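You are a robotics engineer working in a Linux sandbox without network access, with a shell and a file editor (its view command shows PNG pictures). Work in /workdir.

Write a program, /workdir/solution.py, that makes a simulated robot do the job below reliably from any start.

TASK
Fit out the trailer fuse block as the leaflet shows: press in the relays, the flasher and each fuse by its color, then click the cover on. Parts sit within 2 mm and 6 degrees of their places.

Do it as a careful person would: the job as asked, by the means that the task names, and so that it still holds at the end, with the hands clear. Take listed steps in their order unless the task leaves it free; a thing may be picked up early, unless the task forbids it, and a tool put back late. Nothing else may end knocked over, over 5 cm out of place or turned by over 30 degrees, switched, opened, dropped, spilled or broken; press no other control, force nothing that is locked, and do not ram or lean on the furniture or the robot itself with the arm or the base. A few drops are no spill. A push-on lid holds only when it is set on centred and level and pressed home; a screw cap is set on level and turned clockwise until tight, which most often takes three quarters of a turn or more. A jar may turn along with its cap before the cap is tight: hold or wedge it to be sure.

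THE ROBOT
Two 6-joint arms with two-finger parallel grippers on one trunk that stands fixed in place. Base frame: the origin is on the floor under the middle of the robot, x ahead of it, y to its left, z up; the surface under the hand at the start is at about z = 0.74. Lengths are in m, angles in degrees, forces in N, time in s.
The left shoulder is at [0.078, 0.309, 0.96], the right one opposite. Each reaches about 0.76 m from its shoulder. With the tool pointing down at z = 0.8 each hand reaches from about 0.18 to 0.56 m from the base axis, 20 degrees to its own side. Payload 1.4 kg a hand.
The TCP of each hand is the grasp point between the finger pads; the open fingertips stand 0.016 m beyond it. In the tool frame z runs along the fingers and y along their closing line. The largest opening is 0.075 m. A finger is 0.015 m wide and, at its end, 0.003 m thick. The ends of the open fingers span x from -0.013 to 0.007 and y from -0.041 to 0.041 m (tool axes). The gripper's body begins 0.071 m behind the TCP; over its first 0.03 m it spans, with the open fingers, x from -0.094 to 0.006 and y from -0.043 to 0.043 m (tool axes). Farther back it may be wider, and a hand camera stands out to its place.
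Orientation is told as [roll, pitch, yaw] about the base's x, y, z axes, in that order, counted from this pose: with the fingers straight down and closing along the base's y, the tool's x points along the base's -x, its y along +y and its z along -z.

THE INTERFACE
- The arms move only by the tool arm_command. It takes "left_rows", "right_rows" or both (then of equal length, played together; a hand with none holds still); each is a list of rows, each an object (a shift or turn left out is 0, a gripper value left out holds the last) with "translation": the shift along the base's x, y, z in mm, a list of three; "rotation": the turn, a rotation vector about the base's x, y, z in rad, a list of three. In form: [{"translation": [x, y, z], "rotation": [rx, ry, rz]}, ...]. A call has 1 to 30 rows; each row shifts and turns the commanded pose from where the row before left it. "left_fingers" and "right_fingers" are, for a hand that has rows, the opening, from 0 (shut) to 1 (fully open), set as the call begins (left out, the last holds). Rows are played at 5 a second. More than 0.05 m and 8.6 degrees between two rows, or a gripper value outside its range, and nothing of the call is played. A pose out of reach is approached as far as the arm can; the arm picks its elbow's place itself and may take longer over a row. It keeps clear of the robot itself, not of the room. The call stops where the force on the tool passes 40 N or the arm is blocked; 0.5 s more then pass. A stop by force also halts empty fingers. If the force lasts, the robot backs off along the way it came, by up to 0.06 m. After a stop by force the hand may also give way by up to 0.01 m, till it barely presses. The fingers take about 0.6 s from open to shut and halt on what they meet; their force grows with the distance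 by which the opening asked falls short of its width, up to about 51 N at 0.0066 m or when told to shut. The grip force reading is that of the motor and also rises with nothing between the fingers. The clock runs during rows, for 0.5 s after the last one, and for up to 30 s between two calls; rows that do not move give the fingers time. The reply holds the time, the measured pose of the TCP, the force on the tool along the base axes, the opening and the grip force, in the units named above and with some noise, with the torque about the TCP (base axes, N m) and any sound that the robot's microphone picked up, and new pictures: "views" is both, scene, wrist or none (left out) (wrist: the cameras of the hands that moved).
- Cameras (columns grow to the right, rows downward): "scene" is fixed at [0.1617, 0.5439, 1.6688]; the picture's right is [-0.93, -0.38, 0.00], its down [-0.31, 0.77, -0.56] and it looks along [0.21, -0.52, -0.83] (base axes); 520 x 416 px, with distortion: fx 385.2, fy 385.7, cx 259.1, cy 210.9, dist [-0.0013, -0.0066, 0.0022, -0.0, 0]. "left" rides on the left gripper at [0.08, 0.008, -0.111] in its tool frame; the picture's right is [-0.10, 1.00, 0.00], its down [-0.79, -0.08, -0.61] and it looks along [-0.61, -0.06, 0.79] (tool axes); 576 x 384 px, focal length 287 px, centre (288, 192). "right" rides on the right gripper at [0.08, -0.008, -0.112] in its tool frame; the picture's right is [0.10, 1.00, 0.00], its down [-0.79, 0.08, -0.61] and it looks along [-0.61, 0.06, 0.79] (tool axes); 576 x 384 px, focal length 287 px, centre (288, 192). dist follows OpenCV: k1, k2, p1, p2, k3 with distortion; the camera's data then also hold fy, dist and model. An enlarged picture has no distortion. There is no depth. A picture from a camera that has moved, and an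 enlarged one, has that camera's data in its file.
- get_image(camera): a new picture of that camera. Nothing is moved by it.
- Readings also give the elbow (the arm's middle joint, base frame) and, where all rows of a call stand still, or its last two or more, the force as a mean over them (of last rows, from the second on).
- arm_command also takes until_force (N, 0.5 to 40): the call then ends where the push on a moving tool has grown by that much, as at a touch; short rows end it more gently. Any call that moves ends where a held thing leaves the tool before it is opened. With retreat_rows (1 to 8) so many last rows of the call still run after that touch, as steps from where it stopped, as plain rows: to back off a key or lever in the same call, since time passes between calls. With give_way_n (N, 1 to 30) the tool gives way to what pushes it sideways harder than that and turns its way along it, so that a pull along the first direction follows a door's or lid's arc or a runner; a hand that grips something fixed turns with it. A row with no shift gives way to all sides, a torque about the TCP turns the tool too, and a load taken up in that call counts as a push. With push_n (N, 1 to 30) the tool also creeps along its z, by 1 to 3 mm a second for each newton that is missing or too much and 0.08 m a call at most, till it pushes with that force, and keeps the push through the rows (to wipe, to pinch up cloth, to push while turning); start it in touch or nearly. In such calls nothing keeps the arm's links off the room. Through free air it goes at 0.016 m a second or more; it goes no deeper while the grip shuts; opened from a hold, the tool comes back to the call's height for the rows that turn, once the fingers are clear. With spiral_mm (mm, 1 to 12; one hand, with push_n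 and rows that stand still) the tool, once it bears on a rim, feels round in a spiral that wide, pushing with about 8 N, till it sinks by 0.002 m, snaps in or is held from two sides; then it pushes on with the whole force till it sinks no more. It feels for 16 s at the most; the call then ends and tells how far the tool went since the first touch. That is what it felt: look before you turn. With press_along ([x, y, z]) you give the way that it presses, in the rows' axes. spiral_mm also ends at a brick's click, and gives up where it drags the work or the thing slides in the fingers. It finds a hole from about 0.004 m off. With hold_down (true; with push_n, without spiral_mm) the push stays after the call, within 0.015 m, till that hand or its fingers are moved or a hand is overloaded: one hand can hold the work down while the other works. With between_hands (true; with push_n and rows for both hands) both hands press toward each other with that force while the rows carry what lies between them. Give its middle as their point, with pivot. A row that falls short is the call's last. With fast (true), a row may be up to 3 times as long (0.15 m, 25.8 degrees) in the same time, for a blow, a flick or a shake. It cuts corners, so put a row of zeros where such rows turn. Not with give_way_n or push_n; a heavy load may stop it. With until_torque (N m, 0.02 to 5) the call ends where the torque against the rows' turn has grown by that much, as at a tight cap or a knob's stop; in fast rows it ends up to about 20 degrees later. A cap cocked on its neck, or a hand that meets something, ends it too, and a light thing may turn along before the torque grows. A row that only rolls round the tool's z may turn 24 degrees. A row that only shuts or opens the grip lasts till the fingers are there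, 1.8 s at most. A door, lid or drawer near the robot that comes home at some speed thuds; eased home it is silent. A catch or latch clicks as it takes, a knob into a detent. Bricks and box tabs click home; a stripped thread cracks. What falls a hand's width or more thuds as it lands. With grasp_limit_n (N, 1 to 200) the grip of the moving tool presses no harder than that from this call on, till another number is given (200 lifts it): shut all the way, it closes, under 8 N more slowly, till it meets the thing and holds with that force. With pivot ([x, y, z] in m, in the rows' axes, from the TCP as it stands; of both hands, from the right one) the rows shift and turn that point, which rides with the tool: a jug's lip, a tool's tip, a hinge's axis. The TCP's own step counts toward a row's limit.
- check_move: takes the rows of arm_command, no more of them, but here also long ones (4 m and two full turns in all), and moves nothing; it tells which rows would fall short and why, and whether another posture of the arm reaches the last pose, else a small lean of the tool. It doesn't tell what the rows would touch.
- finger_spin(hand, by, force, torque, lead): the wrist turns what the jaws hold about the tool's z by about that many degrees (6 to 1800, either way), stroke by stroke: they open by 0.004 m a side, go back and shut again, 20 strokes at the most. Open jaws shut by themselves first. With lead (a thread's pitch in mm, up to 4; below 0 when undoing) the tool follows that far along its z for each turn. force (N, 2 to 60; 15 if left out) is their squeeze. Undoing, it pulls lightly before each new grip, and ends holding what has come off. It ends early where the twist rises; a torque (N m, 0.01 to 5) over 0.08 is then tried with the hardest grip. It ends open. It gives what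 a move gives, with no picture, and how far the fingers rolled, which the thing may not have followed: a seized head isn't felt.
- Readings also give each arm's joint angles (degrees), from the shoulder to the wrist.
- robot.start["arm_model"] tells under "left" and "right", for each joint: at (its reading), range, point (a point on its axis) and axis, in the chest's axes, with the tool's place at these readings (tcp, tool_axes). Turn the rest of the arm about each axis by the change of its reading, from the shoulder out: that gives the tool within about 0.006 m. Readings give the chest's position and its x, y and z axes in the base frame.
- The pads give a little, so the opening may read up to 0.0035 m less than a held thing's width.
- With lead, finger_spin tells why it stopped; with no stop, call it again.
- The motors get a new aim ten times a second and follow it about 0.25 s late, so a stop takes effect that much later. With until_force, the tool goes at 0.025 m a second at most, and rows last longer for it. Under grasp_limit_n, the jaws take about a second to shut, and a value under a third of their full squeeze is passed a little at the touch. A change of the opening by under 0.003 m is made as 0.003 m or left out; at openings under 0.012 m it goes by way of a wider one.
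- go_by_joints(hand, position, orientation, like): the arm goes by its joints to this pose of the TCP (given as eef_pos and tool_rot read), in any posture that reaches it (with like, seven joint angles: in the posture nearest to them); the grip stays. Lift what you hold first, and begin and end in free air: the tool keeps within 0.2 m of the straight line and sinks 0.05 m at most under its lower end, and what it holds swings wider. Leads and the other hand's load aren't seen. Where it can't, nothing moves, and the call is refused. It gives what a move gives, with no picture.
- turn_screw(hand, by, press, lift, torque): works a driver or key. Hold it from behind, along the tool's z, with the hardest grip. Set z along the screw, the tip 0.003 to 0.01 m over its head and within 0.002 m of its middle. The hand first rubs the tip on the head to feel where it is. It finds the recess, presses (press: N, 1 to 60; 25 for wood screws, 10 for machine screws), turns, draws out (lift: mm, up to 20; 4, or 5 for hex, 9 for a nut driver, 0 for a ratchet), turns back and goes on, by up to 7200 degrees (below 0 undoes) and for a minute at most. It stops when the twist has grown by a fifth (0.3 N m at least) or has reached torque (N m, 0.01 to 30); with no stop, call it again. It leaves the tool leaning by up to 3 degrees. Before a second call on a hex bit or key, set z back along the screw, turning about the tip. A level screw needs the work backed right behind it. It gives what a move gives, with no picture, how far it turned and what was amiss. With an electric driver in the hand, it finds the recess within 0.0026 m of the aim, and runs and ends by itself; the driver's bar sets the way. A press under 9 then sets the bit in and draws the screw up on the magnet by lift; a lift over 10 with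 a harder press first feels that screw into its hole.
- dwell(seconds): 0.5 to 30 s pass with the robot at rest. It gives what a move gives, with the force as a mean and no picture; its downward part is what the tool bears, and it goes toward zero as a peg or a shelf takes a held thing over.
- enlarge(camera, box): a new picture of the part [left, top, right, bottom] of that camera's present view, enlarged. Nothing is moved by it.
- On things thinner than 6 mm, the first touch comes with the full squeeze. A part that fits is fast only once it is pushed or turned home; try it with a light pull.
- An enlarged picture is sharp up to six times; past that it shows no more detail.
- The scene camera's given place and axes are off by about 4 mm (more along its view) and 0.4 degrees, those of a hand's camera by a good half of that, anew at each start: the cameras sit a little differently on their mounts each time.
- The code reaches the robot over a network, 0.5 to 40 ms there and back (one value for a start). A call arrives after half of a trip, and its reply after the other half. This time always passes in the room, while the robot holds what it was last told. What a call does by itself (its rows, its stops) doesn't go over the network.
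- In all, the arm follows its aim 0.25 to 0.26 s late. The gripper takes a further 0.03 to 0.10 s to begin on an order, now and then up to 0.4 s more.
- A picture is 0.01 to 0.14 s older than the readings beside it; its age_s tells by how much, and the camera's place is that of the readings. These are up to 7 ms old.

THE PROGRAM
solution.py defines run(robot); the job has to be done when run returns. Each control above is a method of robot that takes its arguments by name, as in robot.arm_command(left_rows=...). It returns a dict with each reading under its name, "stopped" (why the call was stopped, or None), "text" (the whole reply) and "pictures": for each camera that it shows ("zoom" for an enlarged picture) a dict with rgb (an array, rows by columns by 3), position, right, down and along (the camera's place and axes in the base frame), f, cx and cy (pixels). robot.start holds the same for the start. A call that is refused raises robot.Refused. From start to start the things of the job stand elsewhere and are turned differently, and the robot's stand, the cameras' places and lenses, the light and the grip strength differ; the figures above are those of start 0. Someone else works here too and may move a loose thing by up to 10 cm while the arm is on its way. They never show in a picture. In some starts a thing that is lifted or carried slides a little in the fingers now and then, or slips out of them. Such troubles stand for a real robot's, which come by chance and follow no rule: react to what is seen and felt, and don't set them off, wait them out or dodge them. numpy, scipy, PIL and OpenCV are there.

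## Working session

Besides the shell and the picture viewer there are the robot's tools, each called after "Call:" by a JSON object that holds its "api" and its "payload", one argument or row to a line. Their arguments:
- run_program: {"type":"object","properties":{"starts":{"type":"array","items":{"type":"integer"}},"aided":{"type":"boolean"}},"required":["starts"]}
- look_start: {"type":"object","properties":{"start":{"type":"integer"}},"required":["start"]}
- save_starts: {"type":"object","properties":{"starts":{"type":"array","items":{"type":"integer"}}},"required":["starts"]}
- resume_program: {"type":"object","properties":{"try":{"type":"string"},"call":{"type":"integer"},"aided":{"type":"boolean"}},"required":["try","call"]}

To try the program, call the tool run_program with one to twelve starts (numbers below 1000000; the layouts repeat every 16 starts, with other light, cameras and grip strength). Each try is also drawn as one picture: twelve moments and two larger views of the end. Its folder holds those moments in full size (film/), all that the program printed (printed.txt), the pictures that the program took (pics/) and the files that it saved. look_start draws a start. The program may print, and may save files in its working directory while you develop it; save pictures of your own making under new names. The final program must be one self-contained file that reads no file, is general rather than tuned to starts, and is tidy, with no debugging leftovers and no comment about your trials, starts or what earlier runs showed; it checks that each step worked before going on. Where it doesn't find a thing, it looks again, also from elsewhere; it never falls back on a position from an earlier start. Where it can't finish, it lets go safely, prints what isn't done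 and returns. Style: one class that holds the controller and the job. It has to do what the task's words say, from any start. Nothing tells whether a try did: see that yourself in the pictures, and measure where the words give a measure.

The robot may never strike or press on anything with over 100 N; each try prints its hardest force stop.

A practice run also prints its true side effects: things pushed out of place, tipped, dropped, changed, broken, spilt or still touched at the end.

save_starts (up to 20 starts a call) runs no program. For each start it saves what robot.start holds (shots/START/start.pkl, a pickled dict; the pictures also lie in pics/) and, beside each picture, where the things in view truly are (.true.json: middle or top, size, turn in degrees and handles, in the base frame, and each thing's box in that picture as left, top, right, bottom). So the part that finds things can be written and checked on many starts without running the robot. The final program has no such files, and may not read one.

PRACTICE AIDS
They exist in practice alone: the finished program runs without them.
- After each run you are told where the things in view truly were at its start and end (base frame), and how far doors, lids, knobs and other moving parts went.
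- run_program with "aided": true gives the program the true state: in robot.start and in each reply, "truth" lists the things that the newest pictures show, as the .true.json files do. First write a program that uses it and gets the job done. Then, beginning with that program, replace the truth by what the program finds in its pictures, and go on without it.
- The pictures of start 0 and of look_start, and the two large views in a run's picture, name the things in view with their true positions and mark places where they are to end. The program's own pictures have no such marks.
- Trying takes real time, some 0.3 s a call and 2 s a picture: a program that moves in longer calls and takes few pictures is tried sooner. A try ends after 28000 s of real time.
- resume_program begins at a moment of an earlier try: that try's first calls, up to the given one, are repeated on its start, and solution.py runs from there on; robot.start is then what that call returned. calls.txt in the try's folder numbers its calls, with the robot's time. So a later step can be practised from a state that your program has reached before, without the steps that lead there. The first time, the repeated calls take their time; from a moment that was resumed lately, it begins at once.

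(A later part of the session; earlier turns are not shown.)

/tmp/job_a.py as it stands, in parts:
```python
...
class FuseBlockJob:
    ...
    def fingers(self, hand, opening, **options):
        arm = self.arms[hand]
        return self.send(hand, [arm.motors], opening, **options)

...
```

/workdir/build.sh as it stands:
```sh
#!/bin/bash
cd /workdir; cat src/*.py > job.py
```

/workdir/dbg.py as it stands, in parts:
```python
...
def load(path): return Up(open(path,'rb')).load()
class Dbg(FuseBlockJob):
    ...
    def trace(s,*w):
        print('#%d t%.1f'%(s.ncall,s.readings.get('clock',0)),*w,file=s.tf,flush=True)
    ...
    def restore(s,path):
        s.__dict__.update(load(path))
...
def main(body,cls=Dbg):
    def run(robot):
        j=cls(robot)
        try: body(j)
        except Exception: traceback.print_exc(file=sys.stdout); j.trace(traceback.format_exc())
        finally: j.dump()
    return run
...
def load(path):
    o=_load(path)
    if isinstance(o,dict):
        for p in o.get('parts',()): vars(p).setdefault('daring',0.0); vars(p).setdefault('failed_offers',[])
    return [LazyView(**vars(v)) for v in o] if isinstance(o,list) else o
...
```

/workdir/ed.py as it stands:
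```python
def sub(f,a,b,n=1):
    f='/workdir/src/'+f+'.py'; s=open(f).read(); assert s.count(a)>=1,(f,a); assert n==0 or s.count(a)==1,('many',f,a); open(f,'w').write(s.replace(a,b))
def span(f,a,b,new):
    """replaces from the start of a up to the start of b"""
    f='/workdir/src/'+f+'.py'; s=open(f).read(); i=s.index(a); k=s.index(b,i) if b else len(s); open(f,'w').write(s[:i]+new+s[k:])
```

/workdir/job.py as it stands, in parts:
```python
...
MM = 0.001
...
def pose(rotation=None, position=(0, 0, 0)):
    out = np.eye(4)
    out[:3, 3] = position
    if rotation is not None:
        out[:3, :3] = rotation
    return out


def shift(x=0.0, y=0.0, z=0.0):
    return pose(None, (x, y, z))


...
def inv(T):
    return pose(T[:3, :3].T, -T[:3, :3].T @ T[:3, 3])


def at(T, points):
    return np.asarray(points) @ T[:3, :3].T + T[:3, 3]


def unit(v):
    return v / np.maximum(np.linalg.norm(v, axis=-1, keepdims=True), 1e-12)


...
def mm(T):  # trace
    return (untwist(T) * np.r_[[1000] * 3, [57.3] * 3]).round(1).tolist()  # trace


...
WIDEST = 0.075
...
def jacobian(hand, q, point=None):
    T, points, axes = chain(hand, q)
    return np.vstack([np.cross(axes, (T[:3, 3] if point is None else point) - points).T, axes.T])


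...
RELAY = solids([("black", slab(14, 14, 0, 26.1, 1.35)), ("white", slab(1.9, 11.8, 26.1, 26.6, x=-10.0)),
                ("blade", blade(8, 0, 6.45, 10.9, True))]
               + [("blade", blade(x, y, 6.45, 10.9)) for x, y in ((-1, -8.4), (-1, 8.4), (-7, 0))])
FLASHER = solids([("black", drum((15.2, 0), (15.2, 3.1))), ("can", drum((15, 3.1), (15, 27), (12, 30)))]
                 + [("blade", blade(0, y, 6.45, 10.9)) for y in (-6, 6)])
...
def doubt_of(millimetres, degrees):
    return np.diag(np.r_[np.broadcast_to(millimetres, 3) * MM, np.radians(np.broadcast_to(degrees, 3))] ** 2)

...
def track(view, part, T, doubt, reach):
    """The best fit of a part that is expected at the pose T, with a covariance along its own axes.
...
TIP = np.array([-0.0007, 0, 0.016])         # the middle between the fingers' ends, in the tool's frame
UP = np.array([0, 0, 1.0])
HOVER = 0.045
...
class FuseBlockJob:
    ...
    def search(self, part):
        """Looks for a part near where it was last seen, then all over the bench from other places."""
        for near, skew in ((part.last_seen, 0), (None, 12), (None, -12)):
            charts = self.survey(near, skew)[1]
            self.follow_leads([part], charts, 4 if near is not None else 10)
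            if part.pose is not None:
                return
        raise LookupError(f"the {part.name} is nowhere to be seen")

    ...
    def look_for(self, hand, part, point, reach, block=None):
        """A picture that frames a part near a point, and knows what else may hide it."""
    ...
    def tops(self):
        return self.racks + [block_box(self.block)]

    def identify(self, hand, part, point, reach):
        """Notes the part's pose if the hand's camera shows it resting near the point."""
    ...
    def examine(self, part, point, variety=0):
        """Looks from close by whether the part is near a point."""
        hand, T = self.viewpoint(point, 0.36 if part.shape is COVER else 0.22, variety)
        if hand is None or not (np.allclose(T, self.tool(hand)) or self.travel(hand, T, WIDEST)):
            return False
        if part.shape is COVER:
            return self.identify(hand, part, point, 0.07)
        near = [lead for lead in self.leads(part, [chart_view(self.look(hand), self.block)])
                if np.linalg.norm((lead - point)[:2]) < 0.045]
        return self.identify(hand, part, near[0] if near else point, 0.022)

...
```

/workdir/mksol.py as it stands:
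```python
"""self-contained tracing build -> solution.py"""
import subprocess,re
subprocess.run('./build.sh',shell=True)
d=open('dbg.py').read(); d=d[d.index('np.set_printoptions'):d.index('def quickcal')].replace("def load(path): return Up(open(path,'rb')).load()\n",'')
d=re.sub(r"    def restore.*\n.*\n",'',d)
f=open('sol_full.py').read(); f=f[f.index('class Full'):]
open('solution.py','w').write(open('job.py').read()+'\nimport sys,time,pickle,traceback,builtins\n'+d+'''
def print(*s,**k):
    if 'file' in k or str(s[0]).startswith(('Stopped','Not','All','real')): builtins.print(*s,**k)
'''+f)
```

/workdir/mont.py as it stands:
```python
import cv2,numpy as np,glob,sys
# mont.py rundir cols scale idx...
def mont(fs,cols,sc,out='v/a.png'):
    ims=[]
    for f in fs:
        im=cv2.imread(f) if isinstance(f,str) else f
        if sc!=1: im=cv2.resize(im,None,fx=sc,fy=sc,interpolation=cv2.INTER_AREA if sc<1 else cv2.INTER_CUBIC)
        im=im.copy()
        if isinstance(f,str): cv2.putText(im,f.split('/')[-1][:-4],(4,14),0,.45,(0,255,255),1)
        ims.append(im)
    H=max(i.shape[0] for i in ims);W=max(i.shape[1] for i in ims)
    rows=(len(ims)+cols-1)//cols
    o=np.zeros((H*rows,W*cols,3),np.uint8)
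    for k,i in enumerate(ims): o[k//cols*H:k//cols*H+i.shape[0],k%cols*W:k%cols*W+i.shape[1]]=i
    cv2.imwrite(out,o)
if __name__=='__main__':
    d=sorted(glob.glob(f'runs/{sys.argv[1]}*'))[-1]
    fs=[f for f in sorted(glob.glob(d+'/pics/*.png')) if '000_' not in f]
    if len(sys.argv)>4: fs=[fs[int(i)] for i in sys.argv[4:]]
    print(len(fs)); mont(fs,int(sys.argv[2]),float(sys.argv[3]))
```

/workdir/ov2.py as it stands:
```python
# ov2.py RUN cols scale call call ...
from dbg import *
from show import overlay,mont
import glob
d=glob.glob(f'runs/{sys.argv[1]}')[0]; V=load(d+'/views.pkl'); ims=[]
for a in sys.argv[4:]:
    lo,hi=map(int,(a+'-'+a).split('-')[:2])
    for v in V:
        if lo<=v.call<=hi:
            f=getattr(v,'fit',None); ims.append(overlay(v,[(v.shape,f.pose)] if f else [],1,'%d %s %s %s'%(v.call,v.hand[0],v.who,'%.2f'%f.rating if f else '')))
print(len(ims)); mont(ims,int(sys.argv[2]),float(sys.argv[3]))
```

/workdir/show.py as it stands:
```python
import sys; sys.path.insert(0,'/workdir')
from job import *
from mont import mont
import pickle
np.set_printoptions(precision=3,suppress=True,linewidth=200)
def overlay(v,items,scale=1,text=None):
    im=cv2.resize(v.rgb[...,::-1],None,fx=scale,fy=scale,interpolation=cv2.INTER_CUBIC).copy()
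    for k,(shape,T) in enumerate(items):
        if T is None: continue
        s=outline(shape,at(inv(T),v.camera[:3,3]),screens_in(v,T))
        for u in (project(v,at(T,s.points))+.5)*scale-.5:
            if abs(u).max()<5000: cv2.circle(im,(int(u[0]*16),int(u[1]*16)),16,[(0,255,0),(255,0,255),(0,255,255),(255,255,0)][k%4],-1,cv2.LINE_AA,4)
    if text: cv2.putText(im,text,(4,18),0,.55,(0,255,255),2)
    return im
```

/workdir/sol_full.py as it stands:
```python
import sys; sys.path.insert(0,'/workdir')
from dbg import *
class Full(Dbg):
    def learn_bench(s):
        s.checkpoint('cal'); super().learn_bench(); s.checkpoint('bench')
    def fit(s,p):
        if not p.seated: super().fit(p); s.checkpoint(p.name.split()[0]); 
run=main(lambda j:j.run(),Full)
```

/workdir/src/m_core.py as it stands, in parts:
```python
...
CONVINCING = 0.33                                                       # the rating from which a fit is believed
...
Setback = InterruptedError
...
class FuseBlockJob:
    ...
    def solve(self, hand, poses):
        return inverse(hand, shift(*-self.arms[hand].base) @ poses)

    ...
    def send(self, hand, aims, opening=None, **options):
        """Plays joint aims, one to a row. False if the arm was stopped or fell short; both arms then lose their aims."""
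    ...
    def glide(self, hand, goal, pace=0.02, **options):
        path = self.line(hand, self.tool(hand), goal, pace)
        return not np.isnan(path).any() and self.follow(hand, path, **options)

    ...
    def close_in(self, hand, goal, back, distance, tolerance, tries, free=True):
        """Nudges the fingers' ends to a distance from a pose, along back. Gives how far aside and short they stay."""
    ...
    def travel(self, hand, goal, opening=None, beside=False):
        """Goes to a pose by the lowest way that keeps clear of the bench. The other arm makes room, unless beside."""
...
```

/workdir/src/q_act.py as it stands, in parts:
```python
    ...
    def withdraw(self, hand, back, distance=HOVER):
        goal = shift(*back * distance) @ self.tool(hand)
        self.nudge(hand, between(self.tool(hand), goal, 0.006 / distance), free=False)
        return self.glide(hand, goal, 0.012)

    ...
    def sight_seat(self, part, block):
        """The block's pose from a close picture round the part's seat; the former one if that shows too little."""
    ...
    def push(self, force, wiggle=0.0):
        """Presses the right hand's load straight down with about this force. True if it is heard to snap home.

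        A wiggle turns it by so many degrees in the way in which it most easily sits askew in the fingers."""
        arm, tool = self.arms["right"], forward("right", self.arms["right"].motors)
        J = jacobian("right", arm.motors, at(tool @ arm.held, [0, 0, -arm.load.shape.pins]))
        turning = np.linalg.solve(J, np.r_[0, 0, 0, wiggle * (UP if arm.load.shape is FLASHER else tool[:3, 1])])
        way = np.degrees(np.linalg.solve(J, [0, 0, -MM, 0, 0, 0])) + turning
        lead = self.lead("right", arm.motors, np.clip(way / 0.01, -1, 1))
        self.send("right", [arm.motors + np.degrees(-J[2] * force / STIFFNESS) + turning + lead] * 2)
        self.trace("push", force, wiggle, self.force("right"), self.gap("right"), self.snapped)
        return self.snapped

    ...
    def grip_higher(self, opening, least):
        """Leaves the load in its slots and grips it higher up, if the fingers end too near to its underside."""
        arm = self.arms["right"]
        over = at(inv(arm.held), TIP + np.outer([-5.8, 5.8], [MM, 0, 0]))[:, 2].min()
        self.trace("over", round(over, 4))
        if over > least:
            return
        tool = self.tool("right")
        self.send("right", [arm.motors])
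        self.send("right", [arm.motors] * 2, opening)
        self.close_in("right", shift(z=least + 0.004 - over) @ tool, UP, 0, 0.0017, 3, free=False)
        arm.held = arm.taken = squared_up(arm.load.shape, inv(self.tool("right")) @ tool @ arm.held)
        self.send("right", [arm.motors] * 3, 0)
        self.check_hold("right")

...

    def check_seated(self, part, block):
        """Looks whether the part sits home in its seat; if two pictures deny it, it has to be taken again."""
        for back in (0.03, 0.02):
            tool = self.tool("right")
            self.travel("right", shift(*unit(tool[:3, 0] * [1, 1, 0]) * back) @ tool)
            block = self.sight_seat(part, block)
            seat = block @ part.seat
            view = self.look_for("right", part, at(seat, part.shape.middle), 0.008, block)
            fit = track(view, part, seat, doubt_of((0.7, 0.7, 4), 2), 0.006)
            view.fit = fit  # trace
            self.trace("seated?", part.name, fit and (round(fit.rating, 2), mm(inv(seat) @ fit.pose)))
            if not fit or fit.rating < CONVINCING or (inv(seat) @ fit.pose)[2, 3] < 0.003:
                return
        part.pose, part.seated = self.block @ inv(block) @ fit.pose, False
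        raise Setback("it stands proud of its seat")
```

```bash
cd /workdir; cp -r src src_038; cat > e1.py <<'E'
from ed import *
sub('o_search','''        return self.identify(hand, part, near[0] if near else point, 0.022)''','''        reaches = (0.022, 0.045) if part.shape is RELAY else (0.022,)       # a relay's shadow is as dark as the relay
        return any(self.identify(hand, part, near[0] if near else point, reach) for reach in reaches)''')
sub('o_search','''((part.last_seen, 0), (None, 12), (None, -12)):''','''((part.last_seen, 0), (None, 12), (None, -12), (None, 25)):''')
sub('q_act','''"""Presses the right hand's load straight down with about this force. True if it is heard to snap home.

        A wiggle turns it by so many degrees in the way in which it most easily sits askew in the fingers."""''','''"""Presses the right hand's load, or its fingers, straight down with about this force. True if a snap is heard.

        A wiggle turns the load by so many degrees in the way in which it most easily sits askew in the fingers."""''')
sub('q_act','''        J = jacobian("right", arm.motors, at(tool @ arm.held, [0, 0, -arm.load.shape.pins]))
        turning = np.linalg.solve(J, np.r_[0, 0, 0, wiggle * (UP if arm.load.shape is FLASHER else tool[:3, 1])])
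''','''        shape = arm.load and arm.load.shape
        J = jacobian("right", arm.motors, at(tool @ arm.held, [0, 0, -shape.pins]) if shape else at(tool, TIP))
        turning = np.linalg.solve(J, np.r_[0, 0, 0, wiggle * (UP if shape is FLASHER else tool[:3, 1])])
''')
s=open('src/q_act.py').read()
s=s[:s.index('    def check_seated')]+'''    def tamp(self, head):
        """Presses on this point of a part's head with the shut fingers."""
        arm, tool = self.arms["right"], self.tool("right")
        ends = at(tool, TIP_ENDS)
        goal = shift(*head - np.average(ends, 0, np.exp((head[2] - ends[:, 2]) / MM))) @ tool
        if (self.glide("right", shift(z=0.015) @ goal, 0.012, opening=0)
                and self.close_in("right", goal, UP, 0.007, 0.0015, 3)[0] < 0.003):
            self.close_in("right", goal, UP, 0.002, 0.002, 1, free=False)
            for force in (4, 10, 16, 20):
                self.push(force)
            self.send("right", [arm.motors])
        self.withdraw("right", UP)
        self.send("right", [arm.motors] * 2, WIDEST)

    def check_seated(self, part, block):
        """Looks whether the part sits home and level, and presses on it if not. One that stays proud is taken again."""
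        for last in (False, True):
            tool = self.tool("right")
            self.travel("right", shift(*unit(tool[:3, 0] * [1, 1, 0]) * 0.03) @ tool)
            block = self.sight_seat(part, block)
            seat = block @ part.seat
            view = self.look_for("right", part, at(seat, part.shape.middle), 0.008, block)
            fit = track(view, part, seat, doubt_of((0.7, 0.7, 4), 2), 0.006)
            view.fit = fit  # trace
            self.trace("seated?", part.name, fit and (round(fit.rating, 2), mm(inv(seat) @ fit.pose)))
            if not fit or fit.rating < CONVINCING:
                return
            level, proud = (inv(seat) @ fit.pose)[2, 2:]
            if proud < 0.003 if last else proud < 0.0018 and level > np.cos(np.radians(4)):
                return
            if not last:
                self.tamp(at(fit.pose, [0, 0, part.shape.corners[:, 2].max()]))
        part.pose, part.seated = self.block @ inv(block) @ fit.pose, False
        raise Setback("it stands proud of its seat")
'''
s=s.replace("at(inv(arm.held), TIP + np.outer([-5.8, 5.8], [MM, 0, 0]))","at(inv(arm.held), TIP_ENDS)")
open('src/q_act.py','w').write(s)
sub('g_grasp','''UP = np.array([0, 0, 1.0])''','''TIP_ENDS = TIP + np.outer([-5.8, 5.8], [MM, 0, 0])
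UP = np.array([0, 0, 1.0])''')
E
python3 e1.py; ./build.sh; cat > solution.py <<'E'
import sys; sys.path.insert(0,'/workdir')
from dbg import *
def body(j):
    j.restore('/workdir/runs/038_start127/state_right.pkl')
    j.arms['right'].aim=None; j.arms['left'].aim=None
    p=j.parts[1]
    t=j.tool('right'); j.travel('right', shift(*unit(t[:3,0]*[1,1,0])*-0.03)@t)
    j.check_seated(p,j.block)
    for v in j.views[-4:]: print(v.call,[(t['centre'],t['yaw'],t['tilt']) for t in v.truth if 'relay' in t['name']])
run=main(body)
E
```

```text
(no output)
```

Call:
{"api": "resume_program", "payload": {
  "try": "038_start127",
  "call": 235,
  "aided": true
}}

```text
start 127: the program ran to its end; ended at 298 s after 5 calls; force stops 0; side effects: none; picture: runs/039_start127/film.png
truly, at the start (base frame, m): maxi fuse middle [0.387, -0.044, 0.744], turned 60.0 degrees; maxi fuse middle [0.412, 0.079, 0.744], turned -82.0 degrees; maxi fuse middle [0.406, -0.218, 0.744], turned -45.0 degrees; maxi fuse middle [0.516, -0.024, 0.744], turned 94.0 degrees; maxi fuse middle [0.506, 0.133, 0.744], turned 178.0 degrees; maxi fuse middle [0.512, -0.133, 0.744], turned 62.0 degrees; cube relay middle [0.555, 0.157, 0.754], turned 95.0 degrees; cube relay middle [0.585, 0.035, 0.765], turned -90.0 degrees; flasher can middle [0.475, -0.208, 0.755], turned -124.0 degrees; fuse cover middle [0.544, -0.516, 0.776], turned 154.0 degrees
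truly, at the end (base frame, m): maxi fuse middle [0.387, -0.044, 0.744], turned 60.0 degrees; maxi fuse middle [0.412, 0.079, 0.744], turned -82.0 degrees; maxi fuse middle [0.406, -0.218, 0.744], turned -45.0 degrees; maxi fuse middle [0.516, -0.024, 0.744], turned 94.0 degrees; maxi fuse middle [0.506, 0.133, 0.744], turned 178.0 degrees; maxi fuse middle [0.512, -0.133, 0.744], turned 62.0 degrees; cube relay middle [0.625, -0.165, 0.784], turned -90.0 degrees; cube relay middle [0.624, -0.295, 0.785], turned -90.0 degrees; flasher can middle [0.475, -0.208, 0.755], turned -124.0 degrees; fuse cover middle [0.544, -0.516, 0.776], turned 154.0 degrees; motor leaflet middle [0.816, -0.45, 0.873], turned 90.0 degrees; fuse leaflet middle [0.853, -0.009, 0.873], turned -87.0 degrees
4 [([0.625, -0.165, 0.784], -90.0, 0), ([0.624, -0.295, 0.785], -90.0, 5)]
5 [([0.625, -0.165, 0.784], -90.0, 0), ([0.624, -0.295, 0.785], -90.0, 5)]
real 5 s
```

```bash
cd /workdir; grep -v nudge runs/039_start127/trace.txt | cut -c1-200
```

```text
#0 t294.8 travel right [ 0.614 -0.296  0.85 ] ways 1 rows 1 spare 0.013 0.022 True
#2 t296.9 travel right [ 0.584 -0.294  0.85 ] ways 1 rows 1 spare 0.013 0.022 True
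#4 t298.3 marks 1 (37, 37) 38
#4 t298.3 seat [0.0, -0.5, 0.7, -0.0, -0.1, -0.1]
#5 t298.3 seated? right relay (np.float64(0.75), [-0.5, 0.1, -0.3, 0.1, -1.2, 1.0])
```

```bash
cd /workdir; export OMP_NUM_THREADS=1; cat > t57.py <<'E'
from dbg import *
import glob
R={}
for d in sorted(glob.glob('runs/03[5-9]_*')):
    S=load(d+'/state_end.pkl')
    for v in load(d+'/views.pkl'):
        if v.who=='check_seated' and getattr(v,'fit',None):
            B=v.tops[-1]; block=B.pose@shift(z=B.top-B.pose[2,3])
            part=min([p for p in S['parts'] if p.shape is v.shape],key=lambda p:np.linalg.norm((block@p.seat-v.fit.pose)[:3,3]))
            seat=block@part.seat
            fit=track(v,part,seat,doubt_of((0.7,0.7,4),(2,3,2)),0.006)
            if not fit: print(d[-3:],v.call,None); continue
            m=mm(inv(seat)@fit.pose); tr=min(v.truth,key=lambda t:np.linalg.norm(np.array(t['centre'])-at(seat,[0,0,.005])) if part.name.split()[-1] in t['name'] else 9)
            R.setdefault(part.name.split()[-1],[]).append([fit.rating]+m)
            if np.hypot(m[3],m[4])>2.8 or m[2]>1.5: print(d[-3:],v.call,part.name,round(fit.rating,2),m,tr['tilt'])
for k,v in R.items():
    v=np.array(v); print(k,len(v),v.mean(0).round(2),v.std(0).round(2))
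E
grep -n "^def block_box" -A3 src/*.py; grep -n "jpg" show.py ov2.py dbg.py | head -3; python3 t57.py 2>&1 | tail -20
```

```text
src/c_room.py:14:def block_box(block):
src/c_room.py-15-    return box(block @ shift(z=-BLOCK_HEIGHT), (0.113, 0.219, 2 * BLOCK_HEIGHT))
src/c_room.py-16-
src/c_room.py-17-
dbg.py:37:            if hasattr(v,'rgb'): [vars(v).pop(k,None) for k in('tones','edge_maps')]; v.jpg=cv2.imencode('.jpg',v.rgb,[1,97,cv2.IMWRITE_JPEG_SAMPLING_FACTOR,cv2.IMWRITE_JPEG_SAMPLING_FACTOR_444])[1]; del v.rgb
dbg.py:74:        if k=='rgb': s.rgb=cv2.imdecode(s.jpg,1); return s.rgb
112 396 flasher 0.25 [-0.5, 1.4, 4.9, -3.9, -1.3, 3.3] 0
Traceback (most recent call last):
  File "/workdir/t57.py", line 8, in <module>
    B=v.tops[-1]; block=B.pose@shift(z=B.top-B.pose[2,3])
      ~~~~~~^^^^
IndexError: list index out of range
```

```bash
cd /workdir; export OMP_NUM_THREADS=1; sed -i "s/if v.who=='check_seated' and getattr(v,'fit',None):/if v.who=='check_seated' and getattr(v,'fit',None) and v.tops:/" t57.py; python3 t57.py 2>&1 | tail -20
```

```text
112 396 flasher 0.25 [-0.5, 1.4, 4.9, -3.9, -1.3, 3.3] 0
115 472 red fuse 0.64 [-0.1, -0.1, 1.6, -0.1, -0.8, 0.6] 3
127 235 right relay 0.9 [-0.3, -0.2, 1.4, 0.3, -5.8, -0.2] 5
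127 5 right relay 0.83 [-0.2, -0.1, 1.4, 0.5, -6.7, -0.1] 5
relay 33 [ 0.82  0.39  0.03  0.23  0.03 -0.78  0.06] [0.08 0.29 0.18 0.38 0.38 1.58 0.37]
flasher 16 [ 0.72 -0.09  0.16  0.79 -0.26  0.32  0.2 ] [0.13 0.19 0.35 1.09 1.03 0.62 0.83]
fuse 95 [ 0.75 -0.1  -0.11  0.46 -0.1  -0.55 -0.02] [0.05 0.17 0.1  0.42 0.3  0.76 0.25]
```

```bash
cd /workdir; python3 - <<'E'
from ed import *
sub('q_act','doubt_of((0.7, 0.7, 4), 2), 0.006)','doubt_of((0.7, 0.7, 4), (2, 3, 2)), 0.006)')
E
./build.sh
```

```text
(no output)
```

Call:
{"api": "resume_program", "payload": {
  "try": "038_start127",
  "call": 235,
  "aided": true
}}

```text
start 127: the program ran to its end; ended at 316 s after 22 calls; force stops 0; side effects: none; picture: runs/040_start127/film.png
truly, at the start (base frame, m): maxi fuse middle [0.387, -0.044, 0.744], turned 60.0 degrees; maxi fuse middle [0.412, 0.079, 0.744], turned -82.0 degrees; maxi fuse middle [0.406, -0.218, 0.744], turned -45.0 degrees; maxi fuse middle [0.516, -0.024, 0.744], turned 94.0 degrees; maxi fuse middle [0.506, 0.133, 0.744], turned 178.0 degrees; maxi fuse middle [0.512, -0.133, 0.744], turned 62.0 degrees; cube relay middle [0.555, 0.157, 0.754], turned 95.0 degrees; cube relay middle [0.585, 0.035, 0.765], turned -90.0 degrees; flasher can middle [0.475, -0.208, 0.755], turned -124.0 degrees; fuse cover middle [0.544, -0.516, 0.776], turned 154.0 degrees
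truly, at the end (base frame, m): maxi fuse middle [0.387, -0.044, 0.744], turned 60.0 degrees; maxi fuse middle [0.412, 0.079, 0.744], turned -82.0 degrees; maxi fuse middle [0.406, -0.218, 0.744], turned -45.0 degrees; maxi fuse middle [0.516, -0.024, 0.744], turned 94.0 degrees; maxi fuse middle [0.506, 0.133, 0.744], turned 178.0 degrees; maxi fuse middle [0.512, -0.133, 0.744], turned 62.0 degrees; cube relay middle [0.625, -0.165, 0.784], turned -90.0 degrees; cube relay middle [0.625, -0.295, 0.783], turned -90.0 degrees; flasher can middle [0.475, -0.208, 0.755], turned -124.0 degrees; fuse cover middle [0.544, -0.516, 0.776], turned 154.0 degrees; motor leaflet middle [0.816, -0.45, 0.873], turned 90.0 degrees; fuse leaflet middle [0.853, -0.009, 0.873], turned -87.0 degrees
4 [([0.625, -0.165, 0.784], -90.0, 0), ([0.624, -0.295, 0.785], -90.0, 5)]
5 [([0.625, -0.165, 0.784], -90.0, 0), ([0.624, -0.295, 0.785], -90.0, 5)]
21 [([0.625, -0.165, 0.784], -90.0, 0), ([0.625, -0.295, 0.783], -90.0, 0)]
22 [([0.625, -0.165, 0.784], -90.0, 0), ([0.625, -0.295, 0.783], -90.0, 0)]
real 21 s
```

```bash
cd /workdir; grep -v nudge runs/040_start127/trace.txt | cut -c1-160
```

```text
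#0 t294.8 travel right [ 0.614 -0.296  0.85 ] ways 1 rows 1 spare 0.013 0.022 True
#2 t296.9 travel right [ 0.584 -0.294  0.85 ] ways 1 rows 1 spare 0.013 0.022 True
#4 t298.3 marks 0 None 33
#4 t298.3 seat False
#5 t298.3 seated? right relay (np.float64(0.82), [-0.1, -0.5, 2.2, 0.5, -6.9, -0.1])
#7 t300.3 approach right 0.007 [ 1.5 -2.6  0.8]
#8 t301.0 approach right 0.007 [-0.6 -0.1  2.1]
#9 t301.7 approach right 0.002 [ 2.7  0.8 10.2]
#10 t302.8 push 4 0.0 [-0.8 -0.7  4.3] 0.0 True
#11 t304.5 stopped right stopped in row 3 (right hand): the arm was blocked (hand on something outside); the commanded pose is now the measured one []
#11 t304.5 push 10 0.0 [0.  0.1 1.8] 0.0 True
#13 t307.3 stopped right stopped in row 5 (right hand): the arm was blocked (hand on something outside); the commanded pose is now the measured one []
#13 t307.3 push 16 0.0 [0.5 0.3 1.8] 0.0 True
#15 t309.7 push 20 0.0 [-18.1  -0.5  32.4] 0.0 True
#19 t314.2 travel right [ 0.555 -0.295  0.839] ways 1 rows 1 spare 0.009 0.022 True
#21 t315.6 marks 1 (157, 80) 157
#21 t315.6 seat [0.5, -0.5, 0.9, -0.1, 0.1, -0.1]
#22 t315.6 seated? right relay (np.float64(0.84), [0.3, -0.1, -0.1, 0.0, -0.9, 0.2])
```

```bash
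cd /workdir; python3 - <<'E'
from ed import *
sub('q_act','''            self.close_in("right", goal, UP, 0.002, 0.002, 1, free=False)
            for force in (4, 10, 16, 20):
                self.push(force)
''','''            for distance in (0.003, 0):
                self.close_in("right", goal, UP, distance, 0.002, 2, free=False)
            for force in (3, 8, 13, 17):
                if arm.aim is not None:
                    self.push(force)
''')
E
./build.sh
```

```text
(no output)
```

Call:
{"api": "resume_program", "payload": {
  "try": "038_start127",
  "call": 235,
  "aided": true
}}

```text
start 127: the program ran to its end; ended at 313 s after 23 calls; force stops 0; side effects: none; picture: runs/041_start127/film.png
truly, at the start (base frame, m): maxi fuse middle [0.387, -0.044, 0.744], turned 60.0 degrees; maxi fuse middle [0.412, 0.079, 0.744], turned -82.0 degrees; maxi fuse middle [0.406, -0.218, 0.744], turned -45.0 degrees; maxi fuse middle [0.516, -0.024, 0.744], turned 94.0 degrees; maxi fuse middle [0.506, 0.133, 0.744], turned 178.0 degrees; maxi fuse middle [0.512, -0.133, 0.744], turned 62.0 degrees; cube relay middle [0.555, 0.157, 0.754], turned 95.0 degrees; cube relay middle [0.585, 0.035, 0.765], turned -90.0 degrees; flasher can middle [0.475, -0.208, 0.755], turned -124.0 degrees; fuse cover middle [0.544, -0.516, 0.776], turned 154.0 degrees
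truly, at the end (base frame, m): maxi fuse middle [0.387, -0.044, 0.744], turned 60.0 degrees; maxi fuse middle [0.412, 0.079, 0.744], turned -82.0 degrees; maxi fuse middle [0.406, -0.218, 0.744], turned -45.0 degrees; maxi fuse middle [0.516, -0.024, 0.744], turned 94.0 degrees; maxi fuse middle [0.506, 0.133, 0.744], turned 178.0 degrees; maxi fuse middle [0.512, -0.133, 0.744], turned 62.0 degrees; cube relay middle [0.625, -0.165, 0.784], turned -90.0 degrees; cube relay middle [0.624, -0.295, 0.784], turned -90.0 degrees; flasher can middle [0.475, -0.208, 0.755], turned -124.0 degrees; fuse cover middle [0.544, -0.516, 0.776], turned 154.0 degrees; motor leaflet middle [0.816, -0.45, 0.873], turned 90.0 degrees; fuse leaflet middle [0.853, -0.009, 0.873], turned -87.0 degrees
4 [([0.625, -0.165, 0.784], -90.0, 0), ([0.624, -0.295, 0.785], -90.0, 5)]
5 [([0.625, -0.165, 0.784], -90.0, 0), ([0.624, -0.295, 0.785], -90.0, 5)]
22 [([0.625, -0.165, 0.784], -90.0, 0), ([0.624, -0.295, 0.784], -90.0, 2)]
23 [([0.625, -0.165, 0.784], -90.0, 0), ([0.624, -0.295, 0.784], -90.0, 2)]
real 18 s
```

```bash
cd /workdir; cat runs/041_start127/trace.txt | cut -c1-200
```

```text
#0 t294.8 travel right [ 0.614 -0.296  0.85 ] ways 1 rows 1 spare 0.013 0.022 True
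#2 t296.9 travel right [ 0.584 -0.294  0.85 ] ways 1 rows 1 spare 0.013 0.022 True
#4 t298.2 marks 1 (35, 35) 37
#4 t298.2 seat [-0.0, -0.4, 0.7, 0.0, -0.1, -0.0]
#5 t298.2 seated? right relay (np.float64(0.79), [-0.1, -0.1, 1.6, 0.5, -6.8, -0.1])
#7 t300.3   nudge right [-0.02  0.98  0.53 -0.7  -0.09 -0.07] left [ 0.29 -0.12 -0.27  1.17  0.35  0.17] lag [-0.15  1.24  1.04 -1.38 -0.5  -0.83]
#7 t300.3 approach right 0.007 [ 1.6 -1.9  1. ]
#8 t301.0   nudge right [ 0.29 -0.12 -0.27  1.17  0.35  0.17] left [ 0.06  0.37 -0.4   0.25  0.08 -0.07] lag [ 0.53 -1.79 -1.49  1.26  1.06  0.82]
#8 t301.0 approach right 0.007 [-0.7 -0.3  1.7]
#9 t301.7   nudge right [ 0.06  0.96 -0.31 -0.43  0.08 -0.07] left [-0.19  1.04 -0.12  0.05 -0.39 -0.06] lag [ 0.28  2.35 -1.38 -1.97  0.67 -1.08]
#9 t301.7 approach right 0.003 [2.  0.8 9.4]
#10 t302.4   nudge right [-0.19  1.04 -0.12  0.05 -0.39 -0.06] left [-0.1   0.53 -0.01  0.5  -0.23  0.15] lag [-0.62  1.85 -1.28 -1.51 -0.85 -0.78]
#10 t302.4 approach right 0.003 [2.8 0.2 6.8]
#11 t303.2   nudge right [-0.1   0.98  0.05 -0.01 -0.23  0.15] left [-0.    0.49  0.09  0.33 -0.13  0.07] lag [-0.52  1.81 -1.25 -1.17 -0.83  0.93]
#11 t303.2 approach right 0 [ 2.8 -0.4  6.5]
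#12 t303.9   nudge right [-0.    0.49  0.09  0.33 -0.13  0.07] left [ 0.    0.51 -0.64  0.1  -0.1  -0.11] lag [-0.51  1.82  0.54  1.23 -0.8   0.75]
#12 t303.9 approach right 0 [-2.2 -0.3  1. ]
#13 t304.8 push 3 0.0 [0.1 0.5 4. ] 0.0 True
#14 t305.9 push 8 0.0 [-0.8 -0.2  9.6] 0.0 True
#15 t307.6 stopped right stopped in row 3 (right hand): the arm was blocked (hand on something outside); the commanded pose is now the measured one []
#15 t307.6 push 13 0.0 [1.4 0.6 0.6] 0.0 True
#18 t309.8   nudge right [ 0.   -0.93 -0.09  1.02  0.    0.  ] left [-0.04  0.42  0.17 -0.45 -0.04  0.01] lag [-0.03 -1.57 -1.07  0.69 -0.03  0.01]
#20 t311.9 travel right [ 0.584 -0.297  0.866] ways 1 rows 1 spare 0.023 0.022 True
#22 t313.2 marks 0 None 16
#22 t313.2 seat False
#23 t313.2 seated? right relay (np.float64(0.91), [0.2, -0.0, 0.2, -0.0, -2.9, -0.2])
```

```bash
cd /workdir; export OMP_NUM_THREADS=1; rm -rf runs/0[0-2]*/pics runs/03*/pics runs/04*/pics; timeout 500 python3 mock.py 0 3 13 2>&1 | tail -6; python3 mksol.py
```

```text
3 | lef p4l m2 | rig p4l m1 | fla p6l m2 | red p6l m2 | gre p5l m2 | yel p5l m2 | pur p0r | blu p8l m2 | ora p7l m2 | cov p1r ['All parts are pressed in and the cover is on.'] sim 454 real 37
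13 | lef p6l m2 | rig p7l m2 | fla p6l m3 | red p4l m2 | gre p6l m2 | yel p8l m2 | pur p4l m2 | blu p5l m2 | ora p0r | cov p1r ['All parts are pressed in and the cover is on.'] sim 464 real 33
```

Call:
{"api": "run_program", "payload": {
  "starts": [129,130,131,132],
  "aided": true
}}

```text
start 129: the program ran to its end; ended at 859 s after 795 calls; force stops 0; side effects: none; picture: runs/042_start129/film.png
truly, at the start (base frame, m): maxi fuse middle [0.302, 0.05, 0.744], turned -1.0 degrees; maxi fuse middle [0.301, 0.257, 0.744], turned 139.0 degrees; maxi fuse middle [0.365, 0.015, 0.763], turned -90.0 degrees; maxi fuse middle [0.285, 0.099, 0.744], turned -92.0 degrees; maxi fuse middle [0.316, 0.175, 0.744], turned -117.0 degrees; maxi fuse middle [0.311, -0.094, 0.744], turned -51.0 degrees; cube relay middle [0.529, 0.234, 0.754], turned 81.0 degrees; cube relay middle [0.415, 0.151, 0.754], turned 93.0 degrees; flasher can middle [0.389, -0.244, 0.755], turned -121.0 degrees; fuse cover middle [0.438, -0.386, 0.776], turned 10.0 degrees; fuse leaflet middle [0.703, 0.113, 0.873], turned -99.0 degrees
truly, at the end (base frame, m): maxi fuse middle [0.477, -0.045, 0.781], turned 90.0 degrees; maxi fuse middle [0.477, -0.079, 0.781], turned 90.0 degrees; maxi fuse middle [0.477, -0.113, 0.781], turned -90.0 degrees; maxi fuse middle [0.477, -0.147, 0.781], turned 90.0 degrees; maxi fuse middle [0.477, -0.181, 0.781], turned 90.0 degrees; maxi fuse middle [0.477, -0.215, 0.781], turned 90.0 degrees; cube relay middle [0.525, -0.065, 0.784], turned -90.0 degrees; cube relay middle [0.525, -0.195, 0.784], turned -90.0 degrees; flasher can middle [0.525, -0.13, 0.786], turned -88.0 degrees; fuse cover middle [0.5, -0.13, 0.8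], turned 90.0 degrees
All parts are pressed in and the cover is on.
real 1075 s

start 130: the program ran to its end; ended at 899 s after 861 calls; force stops 0; side effects: none; picture: runs/042_start130/film.png
truly, at the start (base frame, m): maxi fuse middle [0.355, 0.156, 0.744], turned -69.0 degrees; maxi fuse middle [0.543, 0.328, 0.744], turned 21.0 degrees; maxi fuse middle [0.462, -0.057, 0.744], turned -60.0 degrees; maxi fuse middle [0.469, 0.188, 0.744], turned 67.0 degrees; maxi fuse middle [0.435, 0.325, 0.744], turned -9.0 degrees; maxi fuse middle [0.44, 0.015, 0.744], turned 151.0 degrees; cube relay middle [0.486, 0.245, 0.754], turned 149.0 degrees; cube relay middle [0.535, 0.185, 0.765], turned -90.0 degrees; flasher can middle [0.353, 0.084, 0.755], turned -111.0 degrees; fuse cover middle [0.478, -0.345, 0.776], turned -45.0 degrees
truly, at the end (base frame, m): maxi fuse middle [0.527, 0.005, 0.781], turned 90.0 degrees; maxi fuse middle [0.528, -0.029, 0.781], turned 90.0 degrees; maxi fuse middle [0.527, -0.063, 0.781], turned 90.0 degrees; maxi fuse middle [0.526, -0.097, 0.781], turned 90.0 degrees; maxi fuse middle [0.527, -0.131, 0.781], turned 90.0 degrees; maxi fuse middle [0.527, -0.165, 0.781], turned 90.0 degrees; cube relay middle [0.575, -0.015, 0.784], turned -90.0 degrees; cube relay middle [0.576, -0.145, 0.784], turned -90.0 degrees; flasher can middle [0.575, -0.08, 0.786], turned 92.0 degrees; fuse cover middle [0.55, -0.08, 0.8], turned -90.0 degrees
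All parts are pressed in and the cover is on.
real 1121 s

start 131: the program ran to its end; ended at 948 s after 800 calls; force stops 1, the hardest at 40 N; side effects: none; picture: runs/042_start131/film.png
truly, at the start (base frame, m): maxi fuse middle [0.382, -0.115, 0.744], turned -8.0 degrees; maxi fuse middle [0.257, 0.098, 0.744], turned 33.0 degrees; maxi fuse middle [0.254, -0.113, 0.744], turned -154.0 degrees; maxi fuse middle [0.315, -0.021, 0.763], turned -90.0 degrees; maxi fuse middle [0.235, -0.041, 0.744], turned -65.0 degrees; maxi fuse middle [0.289, -0.264, 0.744], turned -60.0 degrees; cube relay middle [0.37, 0.074, 0.754], turned -163.0 degrees; cube relay middle [0.383, 0.012, 0.754], turned 22.0 degrees; flasher can middle [0.479, -0.034, 0.755], turned -22.0 degrees; fuse cover middle [0.364, -0.535, 0.776], turned 104.0 degrees; fuse leaflet middle [0.665, -0.033, 0.873], turned -96.0 degrees
truly, at the end (base frame, m): maxi fuse middle [0.427, -0.195, 0.781], turned 90.0 degrees; maxi fuse middle [0.427, -0.229, 0.781], turned 90.0 degrees; maxi fuse middle [0.427, -0.263, 0.781], turned -90.0 degrees; maxi fuse middle [0.427, -0.297, 0.781], turned -90.0 degrees; maxi fuse middle [0.427, -0.331, 0.781], turned 90.0 degrees; maxi fuse middle [0.427, -0.365, 0.781], turned 90.0 degrees; cube relay middle [0.475, -0.345, 0.784], turned -90.0 degrees; cube relay middle [0.475, -0.215, 0.784], turned -89.0 degrees; flasher can middle [0.475, -0.28, 0.786], turned 91.0 degrees; fuse cover middle [0.45, -0.28, 0.8], turned 90.0 degrees; motor leaflet middle [0.666, -0.5, 0.873], turned 90.0 degrees
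All parts are pressed in and the cover is on.
real 1179 s

start 132: the program ran to its end; ended at 860 s after 768 calls; force stops 0; side effects: none; picture: runs/042_start132/film.png
truly, at the start (base frame, m): maxi fuse middle [0.373, 0.107, 0.744], turned -95.0 degrees; maxi fuse middle [0.238, 0.266, 0.744], turned -180.0 degrees; maxi fuse middle [0.255, 0.054, 0.744], turned -159.0 degrees; maxi fuse middle [0.26, 0.118, 0.744], turned -106.0 degrees; maxi fuse middle [0.373, 0.22, 0.744], turned 110.0 degrees; maxi fuse middle [0.314, -0.063, 0.744], turned -28.0 degrees; cube relay middle [0.547, 0.243, 0.754], turned 91.0 degrees; cube relay middle [0.513, 0.177, 0.754], turned -100.0 degrees; flasher can middle [0.507, 0.09, 0.755], turned 75.0 degrees; fuse cover middle [0.392, -0.409, 0.776], turned -113.0 degrees; fuse leaflet middle [0.681, 0.178, 0.873], turned -89.0 degrees
truly, at the end (base frame, m): maxi fuse middle [0.427, 0.005, 0.781], turned 90.0 degrees; maxi fuse middle [0.427, -0.029, 0.781], turned 90.0 degrees; maxi fuse middle [0.427, -0.063, 0.781], turned 90.0 degrees; maxi fuse middle [0.426, -0.097, 0.781], turned 90.0 degrees; maxi fuse middle [0.427, -0.131, 0.781], turned 90.0 degrees; maxi fuse middle [0.427, -0.165, 0.781], turned 90.0 degrees; cube relay middle [0.475, -0.015, 0.784], turned -90.0 degrees; cube relay middle [0.475, -0.145, 0.784], turned -90.0 degrees; flasher can middle [0.475, -0.08, 0.786], turned 90.0 degrees; fuse cover middle [0.45, -0.08, 0.8], turned -90.0 degrees; motor leaflet middle [0.666, -0.3, 0.873], turned 90.0 degrees; fuse leaflet middle [0.681, 0.178, 0.873], turned -89.0 degrees
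All parts are pressed in and the cover is on.
real 1093 s
```

```bash
cd /workdir; rm -rf runs/04*/pics; python3 sm.py 042 | grep -v "E \*snap$" | cut -c1-330; python3 sm.py 042 | grep "\[\|<" | cut -c1-330; grep -n "force" runs/042_start131/trace.txt | cut -c1-220
```

```text
042_start129
   cal #42 61s:
   benc #92 69s: I I I I I I I I I I
042_start130
   cal #42 64s:
   benc #93 78s: I I I I I I I I I I
   left #179 98s: P13l gl1 M5 gr1 e(3,2,0) E <#167 stop stopped in row 2 (right hand):> *snap <#169 stop stopped in row 5 (right hand):> <#171 stop stopped in row 5 (right hand):>
042_start131
   cal #42 61s:
   benc #94 80s: I I I I I I I I i I I
   oran #752 38s: P0r gr1 E *snap <#743 stop stopped in row 2 (right hand):>
042_start132
   cal #42 60s:
   benc #89 60s: I I I I I I I I I I
   yell #501 113s: P3l gl1 M1 [#431 the right hand couldn'] M2 [#452 the right hand couldn'] M2 gr1 E *snap
   cove #792 66s: P0r gr1 <#739 stop stopped in row 1 (right hand):> [#739 the way to the block i] [#739 it slipped out of the ] I P0r gr0 E *snap
   left #179 98s: P13l gl1 M5 gr1 e(3,2,0) E <#167 stop stopped in row 2 (right hand):> *snap <#169 stop stopped in row 5 (right hand):> <#171 stop stopped in row 5 (right hand):>
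   blue #702 76s: P3l gl1 M1 [#654 the right hand couldn'] M2 gr1 E *snap
   flas #333 131s: P7l Pinfr [#245 no grasp reaches it] i I P10l P6l gl3 M1 gr0 E *snap
   red #418 102s: P4l gl1 M2 [#367 the right hand couldn'] M2 gr1 E *snap
   oran #752 38s: P0r gr1 E *snap <#743 stop stopped in row 2 (right hand):>
943:#743 t897.3 stopped right stopped in row 2 (right hand): the force on the tool passed its limit at 40 N (the readings are from after the stop); the commanded pose is now the measured one []
```

Call:
{"api": "run_program", "payload": {
  "starts": [133,134,135,136],
  "aided": true
}}

```text
start 133: the program ran to its end; ended at 961 s after 829 calls; force stops 0; side effects: none; picture: runs/043_start133/film.png
truly, at the start (base frame, m): maxi fuse middle [0.289, 0.106, 0.744], turned 0.0 degrees; maxi fuse middle [0.365, 0.227, 0.744], turned -142.0 degrees; maxi fuse middle [0.384, -0.112, 0.744], turned 73.0 degrees; maxi fuse middle [0.428, 0.125, 0.744], turned -14.0 degrees; maxi fuse middle [0.305, 0.205, 0.744], turned -102.0 degrees; maxi fuse middle [0.383, 0.005, 0.763], turned -85.0 degrees; cube relay middle [0.469, 0.228, 0.754], turned -165.0 degrees; cube relay middle [0.584, 0.11, 0.754], turned -156.0 degrees; flasher can middle [0.533, 0.024, 0.755], turned -105.0 degrees; fuse cover middle [0.422, -0.45, 0.776], turned -18.0 degrees
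truly, at the end (base frame, m): maxi fuse middle [0.477, -0.095, 0.781], turned 90.0 degrees; maxi fuse middle [0.477, -0.129, 0.781], turned 90.0 degrees; maxi fuse middle [0.477, -0.163, 0.781], turned 90.0 degrees; maxi fuse middle [0.477, -0.197, 0.781], turned 90.0 degrees; maxi fuse middle [0.476, -0.231, 0.781], turned 90.0 degrees; maxi fuse middle [0.477, -0.265, 0.781], turned -90.0 degrees; cube relay middle [0.525, -0.115, 0.784], turned -89.0 degrees; cube relay middle [0.525, -0.245, 0.784], turned -90.0 degrees; flasher can middle [0.525, -0.18, 0.786], turned 88.0 degrees; fuse cover middle [0.5, -0.18, 0.8], turned 90.0 degrees
All parts are pressed in and the cover is on.
real 1156 s

start 134: the program ran to its end; ended at 912 s after 778 calls; force stops 0; side effects: none; picture: runs/043_start134/film.png
truly, at the start (base frame, m): maxi fuse middle [0.256, 0.015, 0.744], turned 32.0 degrees; maxi fuse middle [0.395, 0.22, 0.744], turned -98.0 degrees; maxi fuse middle [0.346, -0.189, 0.744], turned 37.0 degrees; maxi fuse middle [0.247, -0.064, 0.744], turned 19.0 degrees; maxi fuse middle [0.357, 0.106, 0.744], turned 170.0 degrees; maxi fuse middle [0.356, -0.106, 0.744], turned -32.0 degrees; cube relay middle [0.5, 0.148, 0.754], turned 126.0 degrees; cube relay middle [0.435, 0.085, 0.765], turned -90.0 degrees; flasher can middle [0.495, 0.039, 0.755], turned 156.0 degrees; fuse cover middle [0.372, -0.413, 0.776], turned -2.0 degrees; fuse leaflet middle [0.651, 0.074, 0.873], turned -88.0 degrees
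truly, at the end (base frame, m): maxi fuse middle [0.427, -0.095, 0.781], turned 90.0 degrees; maxi fuse middle [0.427, -0.129, 0.781], turned -90.0 degrees; maxi fuse middle [0.427, -0.163, 0.781], turned 90.0 degrees; maxi fuse middle [0.427, -0.197, 0.781], turned 90.0 degrees; maxi fuse middle [0.427, -0.231, 0.781], turned 90.0 degrees; maxi fuse middle [0.427, -0.265, 0.781], turned 90.0 degrees; cube relay middle [0.475, -0.115, 0.784], turned -90.0 degrees; cube relay middle [0.475, -0.245, 0.784], turned -91.0 degrees; flasher can middle [0.475, -0.18, 0.786], turned 90.0 degrees; fuse cover middle [0.45, -0.18, 0.8], turned 90.0 degrees; motor leaflet middle [0.666, -0.4, 0.873], turned 90.0 degrees; fuse leaflet middle [0.651, 0.074, 0.873], turned -88.0 degrees
All parts are pressed in and the cover is on.
real 1122 s

start 135: the program ran to its end; ended at 579 s after 310 calls; force stops 0; side effects: none; picture: runs/043_start135/film.png
truly, at the start (base frame, m): maxi fuse middle [0.266, 0.131, 0.744], turned 6.0 degrees; maxi fuse middle [0.381, 0.311, 0.744], turned -103.0 degrees; maxi fuse middle [0.295, -0.032, 0.744], turned -110.0 degrees; maxi fuse middle [0.3, 0.187, 0.744], turned -44.0 degrees; maxi fuse middle [0.412, 0.057, 0.744], turned -3.0 degrees; maxi fuse middle [0.285, 0.071, 0.744], turned -166.0 degrees; cube relay middle [0.528, 0.293, 0.754], turned -135.0 degrees; cube relay middle [0.441, 0.157, 0.754], turned 134.0 degrees; flasher can middle [0.446, 0.267, 0.755], turned 70.0 degrees; fuse cover middle [0.432, -0.452, 0.776], turned 136.0 degrees; fuse leaflet middle [0.731, 0.111, 0.873], turned -105.0 degrees
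truly, at the end (base frame, m): maxi fuse middle [0.266, 0.131, 0.744], turned 6.0 degrees; maxi fuse middle [0.381, 0.311, 0.744], turned -103.0 degrees; maxi fuse middle [0.295, -0.032, 0.744], turned -110.0 degrees; maxi fuse middle [0.3, 0.187, 0.744], turned -44.0 degrees; maxi fuse middle [0.412, 0.057, 0.744], turned -3.0 degrees; maxi fuse middle [0.285, 0.071, 0.744], turned -166.0 degrees; cube relay middle [0.528, 0.293, 0.754], turned -135.0 degrees; cube relay middle [0.441, 0.157, 0.754], turned 134.0 degrees; flasher can middle [0.446, 0.267, 0.755], turned 70.0 degrees; fuse cover middle [0.432, -0.452, 0.776], turned 136.0 degrees
Stopped: the left relay could not be fitted.
Not fitted: left relay, right relay, flasher, red fuse, green fuse, yellow fuse, purple fuse, blue fuse, orange fuse, cover.
real 712 s

start 136: the program ran to its end; ended at 958 s after 841 calls; force stops 0; side effects: none; picture: runs/043_start136/film.png
truly, at the start (base frame, m): maxi fuse middle [0.315, 0.041, 0.763], turned -90.0 degrees; maxi fuse middle [0.243, 0.218, 0.744], turned 28.0 degrees; maxi fuse middle [0.267, -0.057, 0.744], turned -167.0 degrees; maxi fuse middle [0.232, 0.109, 0.744], turned 128.0 degrees; maxi fuse middle [0.42, 0.262, 0.744], turned 140.0 degrees; maxi fuse middle [0.235, 0.007, 0.744], turned -174.0 degrees; cube relay middle [0.493, 0.092, 0.754], turned -19.0 degrees; cube relay middle [0.435, 0.085, 0.765], turned -90.0 degrees; flasher can middle [0.505, -0.025, 0.755], turned -6.0 degrees; fuse cover middle [0.421, -0.456, 0.776], turned -143.0 degrees; fuse leaflet middle [0.679, 0.065, 0.873], turned -84.0 degrees
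truly, at the end (base frame, m): maxi fuse middle [0.427, -0.095, 0.781], turned -90.0 degrees; maxi fuse middle [0.427, -0.129, 0.781], turned 90.0 degrees; maxi fuse middle [0.427, -0.163, 0.781], turned 90.0 degrees; maxi fuse middle [0.427, -0.197, 0.781], turned 90.0 degrees; maxi fuse middle [0.427, -0.231, 0.781], turned 90.0 degrees; maxi fuse middle [0.427, -0.265, 0.781], turned 90.0 degrees; cube relay middle [0.475, -0.115, 0.784], turned -90.0 degrees; cube relay middle [0.475, -0.245, 0.784], turned -90.0 degrees; flasher can middle [0.475, -0.18, 0.786], turned 91.0 degrees; fuse cover middle [0.45, -0.18, 0.8], turned -90.0 degrees; motor leaflet middle [0.666, -0.4, 0.873], turned 90.0 degrees
All parts are pressed in and the cover is on.
real 1163 s
```

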